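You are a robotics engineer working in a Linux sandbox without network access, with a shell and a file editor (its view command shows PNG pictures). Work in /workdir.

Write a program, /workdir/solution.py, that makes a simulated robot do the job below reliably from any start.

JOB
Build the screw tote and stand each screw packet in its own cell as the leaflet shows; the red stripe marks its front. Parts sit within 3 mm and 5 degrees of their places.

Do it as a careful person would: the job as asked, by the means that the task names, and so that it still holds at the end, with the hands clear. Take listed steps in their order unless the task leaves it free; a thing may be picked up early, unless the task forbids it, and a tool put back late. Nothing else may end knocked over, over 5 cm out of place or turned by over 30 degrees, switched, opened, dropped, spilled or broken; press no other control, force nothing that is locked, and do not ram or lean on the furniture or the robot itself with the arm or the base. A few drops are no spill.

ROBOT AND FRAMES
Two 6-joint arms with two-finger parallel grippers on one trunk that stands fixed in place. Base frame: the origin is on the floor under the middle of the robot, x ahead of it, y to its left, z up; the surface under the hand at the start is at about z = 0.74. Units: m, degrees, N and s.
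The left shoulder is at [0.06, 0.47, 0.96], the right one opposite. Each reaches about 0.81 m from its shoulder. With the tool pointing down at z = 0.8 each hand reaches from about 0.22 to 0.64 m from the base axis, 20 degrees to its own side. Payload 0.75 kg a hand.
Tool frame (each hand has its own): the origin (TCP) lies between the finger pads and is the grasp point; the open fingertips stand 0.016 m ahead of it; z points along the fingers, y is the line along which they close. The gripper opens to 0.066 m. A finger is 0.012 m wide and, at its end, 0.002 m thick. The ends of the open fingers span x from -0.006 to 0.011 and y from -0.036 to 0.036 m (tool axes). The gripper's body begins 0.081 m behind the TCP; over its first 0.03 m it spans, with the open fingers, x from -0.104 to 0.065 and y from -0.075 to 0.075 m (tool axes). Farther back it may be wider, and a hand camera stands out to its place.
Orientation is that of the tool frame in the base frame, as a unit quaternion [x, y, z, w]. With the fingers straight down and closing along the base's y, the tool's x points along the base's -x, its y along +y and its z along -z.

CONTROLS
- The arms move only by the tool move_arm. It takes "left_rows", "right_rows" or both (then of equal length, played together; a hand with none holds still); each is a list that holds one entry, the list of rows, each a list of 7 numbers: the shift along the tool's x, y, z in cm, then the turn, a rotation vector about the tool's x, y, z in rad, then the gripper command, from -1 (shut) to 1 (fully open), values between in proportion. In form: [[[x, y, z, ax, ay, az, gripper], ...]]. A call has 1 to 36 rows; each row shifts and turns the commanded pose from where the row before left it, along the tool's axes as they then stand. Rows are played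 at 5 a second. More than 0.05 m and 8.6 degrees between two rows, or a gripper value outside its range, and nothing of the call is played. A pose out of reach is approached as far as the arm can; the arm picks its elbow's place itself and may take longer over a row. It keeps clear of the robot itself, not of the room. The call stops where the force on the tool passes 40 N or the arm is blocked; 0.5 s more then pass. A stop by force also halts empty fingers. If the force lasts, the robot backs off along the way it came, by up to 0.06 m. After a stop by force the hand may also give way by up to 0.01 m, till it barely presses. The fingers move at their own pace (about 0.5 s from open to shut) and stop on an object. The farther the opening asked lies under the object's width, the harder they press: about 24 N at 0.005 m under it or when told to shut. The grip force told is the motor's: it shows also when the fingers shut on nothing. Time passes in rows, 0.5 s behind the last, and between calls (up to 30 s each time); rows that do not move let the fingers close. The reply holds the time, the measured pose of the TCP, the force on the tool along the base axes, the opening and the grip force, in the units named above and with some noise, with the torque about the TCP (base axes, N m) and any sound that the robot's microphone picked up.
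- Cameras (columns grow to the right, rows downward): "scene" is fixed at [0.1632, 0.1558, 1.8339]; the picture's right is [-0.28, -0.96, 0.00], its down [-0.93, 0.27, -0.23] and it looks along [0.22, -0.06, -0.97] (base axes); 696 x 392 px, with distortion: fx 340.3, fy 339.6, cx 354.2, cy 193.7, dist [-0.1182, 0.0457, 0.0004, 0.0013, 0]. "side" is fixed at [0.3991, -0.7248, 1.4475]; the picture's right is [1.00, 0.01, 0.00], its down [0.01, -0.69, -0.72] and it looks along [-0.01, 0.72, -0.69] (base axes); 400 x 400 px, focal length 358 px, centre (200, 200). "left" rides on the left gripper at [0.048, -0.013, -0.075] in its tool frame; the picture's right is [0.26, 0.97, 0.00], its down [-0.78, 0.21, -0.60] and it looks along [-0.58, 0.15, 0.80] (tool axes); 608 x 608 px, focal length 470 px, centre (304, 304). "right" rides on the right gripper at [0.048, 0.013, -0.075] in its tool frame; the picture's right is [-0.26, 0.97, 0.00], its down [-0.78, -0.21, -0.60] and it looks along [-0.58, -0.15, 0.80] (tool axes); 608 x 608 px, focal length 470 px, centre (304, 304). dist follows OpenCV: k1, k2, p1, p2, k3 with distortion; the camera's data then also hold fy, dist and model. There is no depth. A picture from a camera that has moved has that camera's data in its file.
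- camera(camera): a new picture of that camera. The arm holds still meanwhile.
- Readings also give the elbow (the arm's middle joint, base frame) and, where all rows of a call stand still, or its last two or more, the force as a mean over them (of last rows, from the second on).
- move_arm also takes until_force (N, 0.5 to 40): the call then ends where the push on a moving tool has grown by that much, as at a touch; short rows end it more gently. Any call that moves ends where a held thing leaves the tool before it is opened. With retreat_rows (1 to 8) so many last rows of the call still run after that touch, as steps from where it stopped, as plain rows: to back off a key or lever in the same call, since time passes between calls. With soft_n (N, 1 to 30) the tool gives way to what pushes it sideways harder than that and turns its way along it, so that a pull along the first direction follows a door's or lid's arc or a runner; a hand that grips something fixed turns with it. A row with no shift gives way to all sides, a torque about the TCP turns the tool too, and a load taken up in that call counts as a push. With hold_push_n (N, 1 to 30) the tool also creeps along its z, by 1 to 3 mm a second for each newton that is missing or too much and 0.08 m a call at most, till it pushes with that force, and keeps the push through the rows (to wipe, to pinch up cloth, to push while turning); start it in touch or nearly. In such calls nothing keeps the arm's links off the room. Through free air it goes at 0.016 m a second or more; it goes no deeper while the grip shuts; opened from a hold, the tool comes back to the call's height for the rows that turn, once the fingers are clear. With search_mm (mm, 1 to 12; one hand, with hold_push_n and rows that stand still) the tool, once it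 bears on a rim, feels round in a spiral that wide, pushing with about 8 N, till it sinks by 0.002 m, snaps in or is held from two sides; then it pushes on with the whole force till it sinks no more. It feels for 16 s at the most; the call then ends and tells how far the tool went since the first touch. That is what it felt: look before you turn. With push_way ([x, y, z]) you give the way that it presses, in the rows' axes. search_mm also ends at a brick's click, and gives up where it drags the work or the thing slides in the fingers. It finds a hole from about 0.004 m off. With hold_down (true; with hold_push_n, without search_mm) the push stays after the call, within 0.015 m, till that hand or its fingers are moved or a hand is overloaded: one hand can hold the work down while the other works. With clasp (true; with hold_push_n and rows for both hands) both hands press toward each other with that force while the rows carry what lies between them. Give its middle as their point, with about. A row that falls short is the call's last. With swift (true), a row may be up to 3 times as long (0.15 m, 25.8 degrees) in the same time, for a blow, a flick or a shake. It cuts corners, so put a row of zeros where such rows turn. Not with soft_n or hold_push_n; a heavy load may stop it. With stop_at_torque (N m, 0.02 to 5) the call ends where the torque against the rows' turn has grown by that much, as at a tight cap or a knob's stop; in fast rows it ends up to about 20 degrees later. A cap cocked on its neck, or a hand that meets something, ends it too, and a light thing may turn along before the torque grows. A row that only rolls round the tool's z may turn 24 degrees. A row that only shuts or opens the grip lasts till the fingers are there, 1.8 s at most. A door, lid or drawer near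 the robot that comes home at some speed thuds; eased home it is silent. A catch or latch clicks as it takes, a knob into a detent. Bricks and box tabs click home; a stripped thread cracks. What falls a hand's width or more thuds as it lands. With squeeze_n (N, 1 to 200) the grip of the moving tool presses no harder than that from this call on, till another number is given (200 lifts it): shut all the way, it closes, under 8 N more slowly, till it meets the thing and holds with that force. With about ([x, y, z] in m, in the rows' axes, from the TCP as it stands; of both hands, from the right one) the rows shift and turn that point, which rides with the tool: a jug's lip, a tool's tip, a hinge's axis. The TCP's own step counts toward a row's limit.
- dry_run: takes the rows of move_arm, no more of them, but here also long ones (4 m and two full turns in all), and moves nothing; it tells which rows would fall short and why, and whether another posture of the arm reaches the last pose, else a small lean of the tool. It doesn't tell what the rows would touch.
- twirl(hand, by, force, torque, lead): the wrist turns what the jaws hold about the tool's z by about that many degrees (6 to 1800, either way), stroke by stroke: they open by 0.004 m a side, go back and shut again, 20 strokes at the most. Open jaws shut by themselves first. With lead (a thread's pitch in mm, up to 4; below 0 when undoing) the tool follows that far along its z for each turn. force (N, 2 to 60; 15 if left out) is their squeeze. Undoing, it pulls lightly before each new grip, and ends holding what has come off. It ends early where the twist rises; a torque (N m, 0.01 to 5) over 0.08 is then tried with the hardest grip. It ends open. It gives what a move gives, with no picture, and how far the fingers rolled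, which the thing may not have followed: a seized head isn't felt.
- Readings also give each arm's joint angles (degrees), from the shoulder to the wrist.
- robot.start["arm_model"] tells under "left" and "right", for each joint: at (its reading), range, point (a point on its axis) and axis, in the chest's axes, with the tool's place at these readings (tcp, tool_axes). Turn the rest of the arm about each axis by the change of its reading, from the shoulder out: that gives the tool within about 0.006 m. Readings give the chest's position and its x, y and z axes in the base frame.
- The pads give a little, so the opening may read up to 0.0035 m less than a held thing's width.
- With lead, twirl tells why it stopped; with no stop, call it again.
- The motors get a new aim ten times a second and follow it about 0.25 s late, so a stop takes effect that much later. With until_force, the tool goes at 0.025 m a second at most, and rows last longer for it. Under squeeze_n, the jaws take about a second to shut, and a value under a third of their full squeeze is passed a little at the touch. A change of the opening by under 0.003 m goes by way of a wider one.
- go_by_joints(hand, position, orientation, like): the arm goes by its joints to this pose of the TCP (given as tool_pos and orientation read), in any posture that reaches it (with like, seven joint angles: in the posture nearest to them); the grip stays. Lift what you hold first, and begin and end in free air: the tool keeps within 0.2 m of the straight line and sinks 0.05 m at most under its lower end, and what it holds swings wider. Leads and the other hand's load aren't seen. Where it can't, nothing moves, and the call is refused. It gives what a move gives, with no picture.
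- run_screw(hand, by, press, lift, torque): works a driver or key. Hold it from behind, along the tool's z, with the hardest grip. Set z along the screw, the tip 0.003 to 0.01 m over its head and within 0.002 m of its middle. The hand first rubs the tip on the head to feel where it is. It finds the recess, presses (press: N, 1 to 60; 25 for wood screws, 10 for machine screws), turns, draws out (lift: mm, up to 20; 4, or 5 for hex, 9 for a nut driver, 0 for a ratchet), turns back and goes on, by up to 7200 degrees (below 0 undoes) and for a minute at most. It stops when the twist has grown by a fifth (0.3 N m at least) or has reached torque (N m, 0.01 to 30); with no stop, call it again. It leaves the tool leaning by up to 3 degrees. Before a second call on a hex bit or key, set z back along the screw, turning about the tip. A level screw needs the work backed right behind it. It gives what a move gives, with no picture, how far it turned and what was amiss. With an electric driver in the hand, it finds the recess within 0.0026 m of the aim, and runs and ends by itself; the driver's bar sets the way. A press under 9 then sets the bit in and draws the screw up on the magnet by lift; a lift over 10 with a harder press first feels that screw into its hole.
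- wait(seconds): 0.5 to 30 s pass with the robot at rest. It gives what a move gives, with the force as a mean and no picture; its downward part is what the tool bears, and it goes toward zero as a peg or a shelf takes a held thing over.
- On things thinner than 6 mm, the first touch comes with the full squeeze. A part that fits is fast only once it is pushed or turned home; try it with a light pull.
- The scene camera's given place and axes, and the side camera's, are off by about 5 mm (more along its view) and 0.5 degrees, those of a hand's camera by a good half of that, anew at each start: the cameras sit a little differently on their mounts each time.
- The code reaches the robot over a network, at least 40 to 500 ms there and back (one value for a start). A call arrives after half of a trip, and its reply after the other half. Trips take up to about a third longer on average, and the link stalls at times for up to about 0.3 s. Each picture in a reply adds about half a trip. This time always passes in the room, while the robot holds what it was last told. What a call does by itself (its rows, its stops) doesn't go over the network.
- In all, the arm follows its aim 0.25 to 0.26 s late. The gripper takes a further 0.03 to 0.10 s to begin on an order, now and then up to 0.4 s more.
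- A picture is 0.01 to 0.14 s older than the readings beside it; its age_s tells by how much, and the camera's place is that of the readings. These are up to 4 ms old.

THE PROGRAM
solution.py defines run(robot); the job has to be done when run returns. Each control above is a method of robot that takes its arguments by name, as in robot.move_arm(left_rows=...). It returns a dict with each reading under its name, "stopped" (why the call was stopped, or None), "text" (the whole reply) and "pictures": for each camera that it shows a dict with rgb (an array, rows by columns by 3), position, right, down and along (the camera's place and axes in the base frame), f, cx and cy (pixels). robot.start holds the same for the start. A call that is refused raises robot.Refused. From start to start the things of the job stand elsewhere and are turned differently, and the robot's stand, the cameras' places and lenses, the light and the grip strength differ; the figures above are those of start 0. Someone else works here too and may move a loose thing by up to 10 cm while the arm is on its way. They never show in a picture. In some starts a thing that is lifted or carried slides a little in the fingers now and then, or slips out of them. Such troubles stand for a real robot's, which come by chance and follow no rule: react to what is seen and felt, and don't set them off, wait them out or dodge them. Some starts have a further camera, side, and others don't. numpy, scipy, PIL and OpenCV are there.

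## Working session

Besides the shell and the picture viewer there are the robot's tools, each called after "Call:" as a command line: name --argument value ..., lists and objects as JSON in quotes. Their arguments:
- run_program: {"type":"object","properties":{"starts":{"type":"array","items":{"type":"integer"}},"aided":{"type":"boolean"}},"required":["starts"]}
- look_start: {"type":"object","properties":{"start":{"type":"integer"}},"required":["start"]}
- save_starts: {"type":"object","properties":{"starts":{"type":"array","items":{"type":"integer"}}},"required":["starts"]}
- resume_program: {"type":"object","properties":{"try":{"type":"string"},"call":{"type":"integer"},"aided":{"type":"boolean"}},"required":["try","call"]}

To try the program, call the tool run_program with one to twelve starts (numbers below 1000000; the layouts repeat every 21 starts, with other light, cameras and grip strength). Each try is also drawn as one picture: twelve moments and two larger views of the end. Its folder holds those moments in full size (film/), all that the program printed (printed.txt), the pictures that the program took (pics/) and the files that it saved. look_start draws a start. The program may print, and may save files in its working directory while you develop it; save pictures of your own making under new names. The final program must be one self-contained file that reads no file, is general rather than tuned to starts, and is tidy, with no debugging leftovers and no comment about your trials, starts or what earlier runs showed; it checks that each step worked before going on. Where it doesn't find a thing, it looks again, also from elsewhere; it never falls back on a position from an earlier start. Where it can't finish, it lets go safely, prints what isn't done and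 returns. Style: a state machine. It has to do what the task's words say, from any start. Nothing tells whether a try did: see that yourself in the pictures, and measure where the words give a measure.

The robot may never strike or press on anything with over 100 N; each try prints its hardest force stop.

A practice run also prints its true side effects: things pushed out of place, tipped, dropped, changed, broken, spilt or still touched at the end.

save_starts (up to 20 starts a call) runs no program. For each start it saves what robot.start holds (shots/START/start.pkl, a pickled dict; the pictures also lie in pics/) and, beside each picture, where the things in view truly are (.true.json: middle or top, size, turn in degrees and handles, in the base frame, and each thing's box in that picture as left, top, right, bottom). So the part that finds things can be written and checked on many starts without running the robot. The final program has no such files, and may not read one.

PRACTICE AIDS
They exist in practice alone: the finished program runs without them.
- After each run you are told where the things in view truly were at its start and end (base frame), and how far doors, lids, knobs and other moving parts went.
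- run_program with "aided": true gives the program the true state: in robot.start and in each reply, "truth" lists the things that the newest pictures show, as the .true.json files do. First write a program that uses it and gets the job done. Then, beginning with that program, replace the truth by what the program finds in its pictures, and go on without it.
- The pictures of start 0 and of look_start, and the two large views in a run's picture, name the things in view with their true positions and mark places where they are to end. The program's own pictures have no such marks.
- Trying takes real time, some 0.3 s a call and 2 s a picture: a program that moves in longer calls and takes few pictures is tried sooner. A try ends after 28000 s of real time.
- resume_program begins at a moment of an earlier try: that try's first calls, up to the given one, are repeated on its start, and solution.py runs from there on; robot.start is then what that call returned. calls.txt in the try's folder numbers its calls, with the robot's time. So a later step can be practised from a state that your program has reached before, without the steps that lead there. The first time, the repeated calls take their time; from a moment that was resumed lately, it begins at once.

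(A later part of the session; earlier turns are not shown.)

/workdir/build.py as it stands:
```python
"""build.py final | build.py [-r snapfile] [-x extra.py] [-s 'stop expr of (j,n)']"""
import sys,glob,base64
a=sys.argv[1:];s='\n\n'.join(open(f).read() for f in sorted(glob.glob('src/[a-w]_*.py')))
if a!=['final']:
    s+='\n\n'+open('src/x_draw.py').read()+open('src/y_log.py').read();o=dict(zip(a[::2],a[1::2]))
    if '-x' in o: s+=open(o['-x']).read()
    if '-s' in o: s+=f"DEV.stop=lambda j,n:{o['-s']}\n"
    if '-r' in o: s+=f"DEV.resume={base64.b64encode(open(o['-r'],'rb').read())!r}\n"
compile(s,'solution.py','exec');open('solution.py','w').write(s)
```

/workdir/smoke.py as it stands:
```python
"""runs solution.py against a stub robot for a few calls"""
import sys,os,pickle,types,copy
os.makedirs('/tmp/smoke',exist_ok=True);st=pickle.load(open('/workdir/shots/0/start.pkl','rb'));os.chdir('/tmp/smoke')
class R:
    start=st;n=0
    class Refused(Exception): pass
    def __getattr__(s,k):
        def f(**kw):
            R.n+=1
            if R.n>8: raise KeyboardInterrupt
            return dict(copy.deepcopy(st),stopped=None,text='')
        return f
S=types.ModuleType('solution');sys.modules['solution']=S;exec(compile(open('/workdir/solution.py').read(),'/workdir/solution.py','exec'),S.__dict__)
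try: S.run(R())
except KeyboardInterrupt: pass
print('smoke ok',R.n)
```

```bash
cd /workdir && cat src/h_skills.py
```

```text
# ---------------------------------------------------------------------------------------------
# Skills
# ---------------------------------------------------------------------------------------------

# How far a part's leading edge lies from its middle (mm; below zero for a hole), and its tilt (degrees).
LEADS = {'post': (7, 7, 6), 'rail': (0, -4.6, 8), 'handle': (103, 0, 2.5), 'packet': (0, 0, 0)}
# The way in: height over the rim and shift away from it (mm), share of the tilt, and shift toward the
# shoulder (mm), which makes up for the outward creep of an arm that bears on something.
WAY_IN = ((3, 2.2, 1, 0), (-3, 2.2, 1, .8), (-6, -4, 1, 2), (-8, 0, 0, 2))
WAYS_IN = {'rail': ((3, 2.2, 1, 0), (-3, 2.2, 1, .8), (-6, -3, 1, 2), (-7, 2, 0, 2.3), (-8, 0, 0, 2)),
           'handle': ((3, 3, 1, 0), (-4, 3, 1, 0), (-6, -2.5, 1, 0), (-9, -2, 0, 0)),
           'packet': ((3, 0, 0, 0), (-8, 0, 0, 0))}
PUSH_STEP = .013    # in a slower push the tote judders, and the packets wander


def staleness(sight, seen, sharpness=3):
    """How much each line of sight is like those that were used before."""
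    return sum(np.exp(sharpness * (sight @ old - 1)) for old in seen)


class Hands:
    """What the two hands and their cameras can do. A step that does not work raises Trouble."""

    def __init__(self, room):
        self.room, self.planner = room, Planner(room)

    def reach(self, arm, joints):
        """Takes the arm to these joint angles if there is a free path."""
        path = self.planner.route(arm, joints) if self.planner.apart(arm, joints) > .045 else None
        if path is None and not arm.other.held and self.park(arm.other):
            path = self.planner.route(arm, joints)
        if path is not None:
            arm.follow(path, free=False)
            arm.sync()
        return path is not None

    def travel(self, arm, pose):
        if not self.reach(arm, arm.solve(pose)):
            raise Trouble(f'the {arm.side} arm finds no free path')

    def park(self, arm, wide=False):
        """Takes the arm out of the way; says whether it had to move."""
        place, way = ([.2, .67, 1.05], 55) if wide else ([.27, .55, 1.0], 0)
        joints = arm.solve(shift(np.multiply(place, [1, arm.outward, 1])) @ about(2, way * DEG * arm.outward) @ DOWN)
        if arm.joints[0] * arm.outward > joints[0] * arm.outward - 3 * DEG and arm.tool.pose[2, 3] > .98:
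            return False
        path = self.planner.route(arm, joints)
        if path is not None:
            arm.follow(path, free=False)
        return path is not None

    def aim(self, arms, points, distance, dislike, solids=None):
        """Points the camera of the better placed of the arms at the points."""
        barred = []

        def rate(sight, poses):
            near = sum(np.exp(-norm(poses[:, :3, 3] - place, axis=1) / .08) for place in barred)
            return dislike(sight, poses) + 8 * near

        for _ in range(4):
            options = [(*self.planner.viewpoint(arm, points, distance, rate, solids), arm) for arm in arms]
            joints, _, arm = min(options, key=lambda option: option[1])
            if joints is None:
                break
            if self.reach(arm, joints):
                arm.set_grip(OPEN)
                return arm
            barred.append(arm.tool_at(joints)[:3, 3])
        raise Trouble('no hand finds a place to look from')

    def look_at(self, *aim):
        return self.room.look(self.aim(*aim))[0]

    def calibrate(self, arm):
        """Looks at the tote's floor in differing postures, which shows the arm's errors."""
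        floor, seen, good = self.room.floor, [], 0

        def dislike(sight, poses):
            return sum(2.5 * np.exp(2 * (sight @ old_sight - 1)) + 2.5 * np.exp(poses[:, :3, 0] @ old_x - 1)
                       for old_sight, old_x in seen) + 4 * np.maximum(sight[:, 2] + (.6 if seen else .9), 0)

        while good < 4:
            view = self.look_at([arm], carry(floor.pose, FLOOR.edges[::8, 0]), .27, dislike)
            seen.append((unit(floor.middle - view.frame.pose[:3, 3]), arm.tool.pose[:3, 0]))
            if self.room.follow(view, [floor]).quality > GOOD_FIT:
                self.room.track(view, [floor])
                good += 1
            elif len(seen) - good > 2:
                self.room.lose(floor)
                raise Missing(f'the {arm.side} camera does not find the floor of the tote')

    def inspect(self, thing):
        """Looks at a thing from close by until it is known how it stands."""
        room, seen = self.room, []

        def dislike(sight, _):
            across = np.abs(sight @ thing.pose[:3, :2]).min(1) * (thing.checked or thing.shape is not POST)
            return 2 * staleness(sight, seen) + 12 * (sight[:, 2] + .75) ** 2 - 2 * across

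        if thing.may_lean and not thing.checked:
            room.locate(self.look_round(thing), thing)
        for _ in range(4):
            if thing.facing_known if thing.checked else thing.may_lean:
                break
            view = self.look_at(room.arms, carry(thing.pose, thing.shape.paint), .13 + thing.shape.size, dislike,
                                room.solids([thing]))
            seen.append(unit(thing.middle - view.frame.pose[:3, 3]))
            room.track(view, [thing])
            room.confirm(view, thing)
        if not thing.checked:
            room.lose(thing)
            raise Missing(f'the {thing.name} is not where it was seen')

    def views_of(self, points, distance, solids):
        """Pictures from above and then from ever other sides."""
        seen = []

        def dislike(sight, _):
            return 3 * staleness(sight, seen) + 12 * (sight[:, 2] + (.75 if seen else 1.1)) ** 2

        while True:
            view = self.look_at(self.room.arms, points, distance, dislike, solids)
            seen.append(unit(points.mean(0) - view.frame.pose[:3, 3]))
            yield view

    def look_round(self, thing):
        """Pictures of the place where a thing has come down, each fixed in the room."""
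        room, views = self.room, []
        points = thing.middle * [1, 1, 0] + grid((-.05, 0, .05), (-.05, 0, .05), [TABLE_Z + .025])
        for stand, view in zip(room.stands, self.views_of(points, .24 + thing.shape.size, room.solids([thing]))):
            thing.found = False
            room.track(view)
            thing.found = True
            stand.reset(None, view.frame.pose, spread(.4, .08))
            view.frame = stand
            views.append(view)
        return views

    def look_over_tote(self):
        """Pictures of the tote, each tied to its floor."""
        room, floor, views = self.room, self.room.floor, []
        points = carry(floor.pose, grid((-POST_X, 0, POST_X), (-POST_Y, POST_Y), [POST_TOP]) * MM)
        frame = [thing for thing in room.family(floor) if not thing.shape.loose]
        for view in itertools.islice(self.views_of(points, .24, room.solids(room.family(floor))), len(room.stands) + 2):
            floor.loosen(spread((.5, .5, .1), (.1, .1, .3)))
            if room.follow(view, frame, NUDGED).quality > GOOD_FIT:
                stand = room.stands[len(views)]
                stand.reset(floor, inverse(floor.pose) @ view.frame.pose, spread(.1, .02))
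                view.frame = stand
                views.append(view)
                if stand is room.stands[-1]:
                    return views
        floor.checked = False
        raise Trouble('the tote is not where it was seen')

    def pick(self, thing, move):
        room, arm = self.room, move.arm
        planned = thing.pose
        ready = planned @ move.grasp @ move.cant @ shift(-STAND_OFF * Z)
        widths = (width for width in (OPEN, .05, .035)
                  if width > move.width and self.planner.gap(arm, arm.solve(ready), width, room.solids()) > .006)
        spread_to = next(widths, opening(thing.shape, move.width))
        sweep = arm.solve(raised(planned @ move.grasp, np.array([0, .05])))
        if not arm.other.held and self.planner.apart(arm, sweep).min() < .05:
            self.park(arm.other)
        arm.set_grip(min(arm.grip, spread_to))
        self.travel(arm, ready)
        arm.set_grip(spread_to)
        view, = room.look(arm)
        room.track(view, [thing])
        there = room.confirm(view, thing) or thing is arm.other.held
        if not there or np.any(np.abs(offset(planned, thing.pose)) > spread(6, 8)):
            raise Trouble(f'the {thing.name} has moved')
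        goal = thing.pose @ move.grasp @ move.cant
        arm.set_grip(opening(thing.shape, move.width))
        arm.settle(goal @ shift(-STAND_OFF * Z), 2.5 * MM)
        for back, within in ((.022, 2 * MM), (0, .8 * MM)):
            arm.glide(goal @ shift(-back * Z), step=.006)
            arm.settle(goal @ shift(-back * Z), within)
        if norm(offset(arm.tool.pose, goal)[:3]) > 4 * MM:
            thing.checked = False
            raise Trouble(f'the fingers do not get around the {thing.name}')
        self.grip(thing, move)

    @staticmethod
    def grip(thing, move):
        arm = move.arm
        arm.set_grip(0)
        thing.checked = -4 * MM < arm.width - move.width < 2 * MM + .07 * move.width
        if not thing.checked:
            raise Trouble(f'the fingers have not got the {thing.name}')
        arm.held, pinch = thing, arm.tool.pose @ shift(PINCH)
        thing.attach(arm.tool)
        thing.relabel(move.grasp @ move.cant @ inverse(move.grasp))
        thing.loosen(spread((.4, 1.5, .4), (2, .7, 2)), pinch)
        thing.pin(arm.tool, arm.tool.pose @ inverse(move.grasp), spread((50, .4, 50), (1.2, 50, 1)), pinch)
        thing.loosen(.5 * np.abs(offset(shift(PINCH), move.cant @ shift(PINCH))), pinch)

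    def lift(self, arm):
        """Raises the held thing until it is clear of what it stood in."""
        poses = raised(arm.tool.pose, np.arange(.025, .1, .01))
        joints = arm.solve(poses)
        merit = np.minimum(self.planner.clearance(arm, joints, self.room.solids([arm.held])), .005)
        able = arm.leeway(joints) > -6 * DEG
        if able.any():
            arm.glide(poses[able][merit[able].argmax()], step=.006)

    def watch_load(self, arm, view):
        """Finds how the held thing lies in the fingers, where it may have slid."""
        pinch = arm.tool.pose @ shift(PINCH)
        arm.held.loosen(spread((.3, .1, .3), (.4, .4, .2)), pinch)
        slacks = [(spread((2, .2, 2), (1, 4, .5)), pinch), (spread((5, .4, 5), (3, 12, 2)), pinch),
                  (spread((7, .4, 7), (2, 25, 2)), pinch)]
        return self.room.follow(view, [arm.held], slacks)

    def find_load(self, arm):
        """Looks at the held thing, if need be with the other hand's camera too."""
        thing, seen = arm.held, []
        view, = self.room.look(arm)
        self.room.track(view)

        def dislike(sight, _):
            return 2 * staleness(sight, seen, 4) - 3 * np.abs(sight @ arm.tool.pose[:3, 1])

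        while self.watch_load(arm, view).quality < GOOD_FIT and len(seen) < 2:
            view = self.look_at([arm.other], carry(thing.pose, thing.shape.paint), .14 + 1.2 * thing.shape.size,
                                dislike, self.room.solids([thing]))
            seen.append(unit(thing.middle - view.frame.pose[:3, 3]))

    def take_over(self, move):
        """Brings the hands together, and has the empty one grip what the other holds."""
        giver = move.arm.other
        self.find_load(giver)
        self.park(move.arm)
        move.arm.set_grip(opening(giver.held.shape, move.width))
        if not self.reach(giver, self.planner.meeting(move)):
            raise Trouble(f'the {giver.side} arm finds no free path')
        self.watch_load(giver, *self.room.look(giver))
        self.pick(giver.held, move)
        giver.held = None

    def withdraw(self, arm):
        """Takes the hand off a thing that the other one holds."""
        arm.set_grip(min(arm.width + .014, OPEN))
        self.back_off(arm)
        self.park(arm)

    def let_go(self, arm, width, parent=None):
        thing, arm.held = arm.held, None
        thing.attach(parent)
        arm.set_grip(width)
        self.back_off(arm)

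    @staticmethod
    def back_off(arm):
        """Draws the open hand back; the slow start takes up the joints' slack, so that it does not swerve."""
        path = arm.solve(arm.tool.pose @ shift(-np.outer([.01, .02, .08, .14, .2, .26, .5, .75, 1], STAND_OFF * Z)))
        path = np.clip(path, LOWEST - 6 * DEG, HIGHEST + 6 * DEG)
        try:
            arm.follow(path)
        except Stopped:
            arm.set_grip(min(arm.grip + .004, OPEN))
            arm.follow(np.linspace(arm.joints, path[-1], 10)[1:])

    def touch_down(self, move):
        """Brings the held thing down on the table."""
        arm, thing = move.arm, move.arm.held
        self.travel(arm, raised(move.target, .025) @ inverse(thing.local))
        self.find_load(arm)
        goal = move.target @ inverse(thing.local)
        arm.glide(raised(goal, .005), step=.007)
        arm.glide(raised(goal, -.001), step=.002, free=False)

    def put(self, move):
        thing = move.arm.held
        self.touch_down(move)
        self.let_go(move.arm, opening(thing.shape, move.width))
        self.room.rest(thing)

    def regrip(self, move):
        """Stands the held board on the table and takes it anew, with the fingers too near for it to fall."""
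        arm, thing = move.arm, move.arm.held
        self.touch_down(self.planner.aside(move))
        arm.held = None
        thing.attach(None)
        arm.set_grip(move.width + 5 * MM)
        self.room.rest(thing)
        arm.glide(thing.pose @ move.grasp, step=.004)
        self.grip(thing, move._replace(cant=IDENTITY))
        self.lift(arm)

    def lower_and_let_go(self, arm):
        """Sets the held thing on whatever lies under it."""
        poses = raised(arm.tool.pose, -np.arange(0, .3, .003))
        touching = self.planner.clearance(arm, arm.solve(poses), self.room.solids([arm.held])) < .002
        arm.glide(poses[touching.argmax()], step=.006)
        self.let_go(arm, min(arm.width + .008, OPEN))

    def drag_floor(self, stops):
        """Slides the floor along the table, with a fingertip in each of its slots or else with a corner ahead."""
        floor, planner, hold = self.room.floor, self.planner, grasps(FLOOR)
        poses, solids = np.array([floor.pose, *stops]), self.room.solids([floor])
        costs = sum(planner.crowding(FLOOR, pose, cost, solids, opening, 0)
                    for pose, cost in zip(poses, planner.ease(FLOOR, poses)))
        half, pinches = offset(floor.pose, stops[0]) / 2, carry(hold.poses, PINCH)
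        costs[np.tile((norm(pinches, axis=1) > .1) & (unit(pinches) @ unit(half)[:3] < .999), 2)] = np.inf
        if not np.isfinite(costs.min()):
            if norm(half[:3]) < .02:
                raise Trouble('no hand can draw the floor of the tote near')
            return self.drag_floor([floor.pose @ motion(half)])
        side, index = divmod(costs.argmin(), len(hold.poses))
        arm = self.room.arms[side]
        self.pick(floor, Carry(arm, hold.poses[index], hold.widths[index], stops[-1], True))
        for stop in stops:
            arm.glide(stop @ inverse(floor.local), step=.008, free=False)
        self.let_go(arm, opening(FLOOR, hold.widths[index]))
        return self.room.rest(floor)

    def push(self, thing, contact, way, width):
        """Pushes a thing with the fingertips, which meet it along the contact's x. Says whether a hand can."""
        solids, others = self.room.solids(), self.room.solids(self.room.family(thing))
        ahead, options = unit(way), []
        for arm, lean, roll in itertools.product(self.room.arms, np.arange(-10, 56, 5) * DEG, (0, math.pi)):
            tool = contact @ about(1, -lean) @ about(2, roll) @ DOWN @ shift(-FINGERTIP)
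            poses = shift([-.012 * ahead + .03 * Z, -.012 * ahead, way, way + .03 * ahead]) @ tool
            joints = arm.solve(poses)
            merit = min(arm.leeway(joints).min(), .2) - .2 * abs(lean - 35 * DEG)
            if merit > -.1 and min(self.planner.gap(arm, joints[:2], width, solids).min(),
                                   self.planner.gap(arm, joints[2], width, others)) > .002:
                options.append((merit, arm, poses))
        if not options:
            return False
        _, arm, (above, ready, end, _) = max(options, key=lambda option: option[0])
        self.park(arm.other)
        arm.set_grip(min(arm.grip, width))
        self.travel(arm, above)
        arm.set_grip(width)
        arm.glide(ready)
        arm.settle(ready)
        try:
            shares = (1 - np.cos(np.linspace(0, math.pi, 3 + int(norm(way) / PUSH_STEP)))) / 2
            stroke = shift(np.outer(shares - 1, way + .008 * ahead) + .008 * ahead) @ end
            arm.follow([*arm.line(stroke[0], .005, ready), *arm.solve(stroke[1:])], free=False)
        finally:
            gone = max((arm.tool.pose - ready)[:3, 3] @ ahead - .012, 0)
            thing.reset(None, shift(gone * ahead) @ thing.pose, spread((10, 4, .1), (.1, .1, 6)))
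            thing.checked = False
        start = arm.tool.pose
        arm.glide(shift(-.015 * ahead + .005 * Z) @ start, shift(-.04 * ahead + .05 * Z) @ start, free=False)
        return True

    def push_tote(self, way):
        """Pushes the tote along the table, with both fingertips against the rim of its floor."""
        floor = self.room.floor
        facing = floor.pose @ (IDENTITY if rotate(floor.pose, Y) @ way > 0 else HALF_TURN)
        across, ahead, _ = rotate(inverse(facing), way)
        contact = facing @ shift([-.085 * across / ahead, -.085, -.009]) @ about(2, math.pi / 2)
        if not self.push(floor, contact, way, OPEN):
            raise Trouble('no hand can push the tote')

    def shove(self, thing):
        """Pushes a thing that cannot be gripped toward free space; one that leans goes along its lower edge."""
        room, own, others = self.room, Solids.of([thing]), self.room.solids([thing])
        outline, square = carry(thing.pose, thing.shape.edges[::2, 0]), heading(thing.pose @ inverse(level(thing.pose)))
        options = []
        for angle, length in grid(square + np.arange(0, 360, 15) * DEG, (.03, .06, .1)):
            way = length * rotate(about(2, angle), X)
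            gaps = others.distance(outline + np.linspace(0, 1, 11)[:, None, None] * way, .03)
            straight = np.abs(unit(way) @ thing.pose[:3, :3]).max() > (.9 if room.on_table(thing) else .97)
            if straight and gaps.min() > min(gaps[0].min(), 0) - .002 and room.inside_table(outline + way).min() > .02:
                cost = self.planner.remoteness((thing.middle + way)[None])[0] / 10 + length / 50 - gaps[-1].mean()
                options.append((cost + self.planner.whim * RANDOM.random() * MM, angle, way))
        for _, angle, way in sorted(options, key=lambda option: option[0]):
            behind = thing.middle - .2 * unit(way)
            point = behind + own.free_share(behind, thing.middle[None]) * (thing.middle - behind)
            if self.push(thing, shift(point) @ about(2, angle), way, 0):
                return
        raise Trouble(f'no hand can push the {thing.name} free')


class Insertion:
    """Brings the held thing into its seat. The arms are less exact than the fits are tight, so the
    part is tilted, dipped into the opening with one edge, slid against the rim and righted."""

    def __init__(self, hands, move, seat):
        self.hands, self.room, self.planner, self.floor = hands, hands.room, hands.planner, hands.room.floor
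        self.arm, self.thing, self.width, self.seat = move.arm, move.arm.held, move.width, seat
        self.watchers = [self.arm]
        *lead, tilt = LEADS.get(seat.shape.kind, (0, 3, 8))
        self.lead, self.tilt = np.array(lead) * MM, tilt * DEG

    @property
    def place(self):
        return self.floor.pose @ self.seat.local

    @property
    def error(self):
        return offset(self.place, self.thing.pose)

    def tool_for(self, height, aside=(0, 0), way=(0, 0)):
        pivot = np.r_[-self.lead * way, self.seat.shape.corners[:, 2].min()]
        tilt = turn(self.tilt * np.cross(Z, np.sign(pivot)))
        pose = self.place @ shift(np.r_[aside, height] + pivot) @ tilt @ shift(-pivot)
        return self.eased(pose @ inverse(self.thing.local))

    def eased(self, tool):
        return self.arm.eased(tool) if self.seat.shape.loose else tool

    def look(self, *arms):
        """Whether the floor and the held thing are both found."""
        floor = load = False
        for view in self.room.look(*arms):
            floor |= self.room.follow(view, self.room.family(self.floor), NUDGED).quality > GOOD_FIT
            load |= self.hands.watch_load(self.arm, view).quality > GOOD_FIT
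        return floor and load

    def call_watcher(self):
        arm, shape = self.arm, self.seat.shape
        points = shape.edges[:, 0]
        points = carry(raised(self.place, self.seat.entry + .003), points[points[:, 2] < points[:, 2].min() + .02][::3])
        seated, entering = self.tool_for(0), self.tool_for(self.seat.entry, way=self.ways()[0])
        arm.claims = arm.solve(np.array([entering, seated, seated @ shift(-STAND_OFF * Z)]))
        try:
            self.hands.aim([arm.other], points, .12 + 1.2 * shape.size, solids=self.room.solids([self.thing]),
                           dislike=lambda sight, _: 8 * (sight[:, 2] + .6) ** 2 + 2 * (sight @ self.place[:3, 0]) ** 2)
        finally:
            arm.claims = []
        self.watchers = [arm.other, arm]

    def ways(self):
        """The directions in which the part can be tilted, the best first."""
        ways = np.unique(grid((-1, 1), (-1, 1)) * (self.lead != 0), axis=0)
        joints = self.arm.solve(np.array([self.tool_for(self.seat.entry - .003, way=way) for way in ways]))
        gaps = self.planner.gap(self.arm, joints, self.width, self.room.solids([self.thing]))
        leeway = self.arm.leeway(joints)
        able = leeway >= min(leeway.max(), -4 * DEG)
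        merit = np.minimum(gaps / .005, 1) + np.minimum(leeway / (15 * DEG), 1) - self.arm.tool_at(joints)[:, 2, 2]
        return ways[able][np.argsort(-merit[able])]

    def approach(self):
        arm = self.arm
        self.hands.travel(arm, self.tool_for(self.seat.entry + .018))
        self.thing.loosen(spread((1, 0, 1), (0, 1, 0)), arm.tool.pose @ shift(PINCH))
        if not self.look(arm) or self.thing.doubt(self.floor)[:2].max() > (.4 if self.tilt else .9) * MM:
            self.call_watcher()
            if not self.look(arm.other):
                raise Trouble(f'the {self.thing.name} is not seen over the tote')
        joints = arm.solve(self.tool_for(0))
        gap = self.planner.gap(arm, joints, self.width, self.room.solids([self.thing]))
        if arm.leeway(joints) < -5 * DEG or gap < -.003:
            raise Trouble(f'the {self.thing.name} has slid too far in the fingers')

    def enter(self, way, brace):
        arm, entry = self.arm, self.seat.entry
        inward = brace * unit(carry(inverse(self.place), arm.shoulder)[:2])
        above, *onward = (self.tool_for(entry + height * MM, (aside * way + back * inward) * MM, tilt * way)
                          for height, aside, tilt, back in WAYS_IN.get(self.seat.shape.kind, WAY_IN))
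        arm.glide(raised(above, .003), step=.006)
        arm.settle(above)
        arm.glide(*onward, step=.0018, free=False)
        self.look(*self.watchers)
        error = self.error
        return error[2] + abs(error[4]) * self.seat.shape.corners[:, 0].max() < entry - .003

    def lower(self):
        """Pushes the part down its guides, and pecks where it sticks."""
        stuck = False
        for _ in range(20):
            height, aside = self.error[2], RANDOM.normal(size=2) * .5 * MM * stuck
            goal = max(height - (.007 if stuck else .012), -.003)
            levels = (height + .002, goal) if stuck else (goal,)
            self.arm.glide(*(self.tool_for(z, aside) for z in levels), step=.003, free=False)
            stuck = bool(self.error[2] > goal + .003)
            if goal < -.002 and self.error[2] < 1.5 * MM:
                return True
        return False

    def parting(self):
        """How wide the fingers leave the seated part: wider than they must, where there is room."""
        arm, solids = self.arm, self.room.solids([self.thing])
        least = release(self.seat.shape, max(arm.width, self.width - .5 * MM))
        widths = np.arange(least, self.width + 9 * MM, 1.7 * MM)
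        gaps = np.array([self.planner.gap(arm, arm.joints, width, solids) for width in widths])
        return widths[gaps > np.clip(gaps[0] - .3 * MM, 0, .008)].max(initial=least)

    def finish(self):
        """Lowers the part and lets go if it sits right. One that has play is set down anew until it is centred."""
        arm, loose = self.arm, self.seat.shape.loose
        for within in (1.1, 1.2, 1.5, 1.9, 4.5) if loose else (1.6,):
            if loose and self.error[2] < .003:
                arm.glide(raised(arm.tool.pose, .002), self.tool_for(.003), step=.002, free=False)
                arm.settle(self.tool_for(.003))
            if not self.lower():
                break
            self.look(*self.watchers)
            error, limit = np.abs(self.error), spread(max(within, 1.6), (4, max(within, 1.5), 2.5))
            if norm(error[:2]) * loose < within * MM and np.all(error < limit + self.thing.doubt(self.floor)):
                self.seat.thing, self.thing.seat = self.thing, self.seat
                self.hands.let_go(arm, self.parting(), self.floor)
                self.thing.reset(self.floor, self.seat.local, spread((.5, .5, .3), 1))
                return True
        return False

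    def run(self):
        error = self.error
        if norm(error[:2]) < .012 and error[2] < self.seat.entry and norm(error[3:]) < .3 and self.finish():
            return
        self.hands.lift(self.arm)
        self.approach()
        for attempt in range(6):
            ways = self.ways()
            if self.enter(ways[attempt // 2 % len(ways)], .4 if attempt % 2 else 1) and self.finish():
                return
            self.planner.misses[self.arm] += 1
            out = raised(self.arm.tool.pose, self.seat.entry + .008 - self.error[2])
            self.arm.glide(self.eased(out), step=.004, free=False)
            if len(self.watchers) == 1:
                self.call_watcher()
            self.look(*self.watchers)
        raise Trouble(f'the {self.thing.name} does not go in')
```

```bash
cd /workdir && export OMP_NUM_THREADS=1 OPENBLAS_NUM_THREADS=1 && python3 build.py -x x2.py && python3 smoke.py 2>&1 | tail -5 && cp -r src src_030
```

```text
smoke ok 9
```

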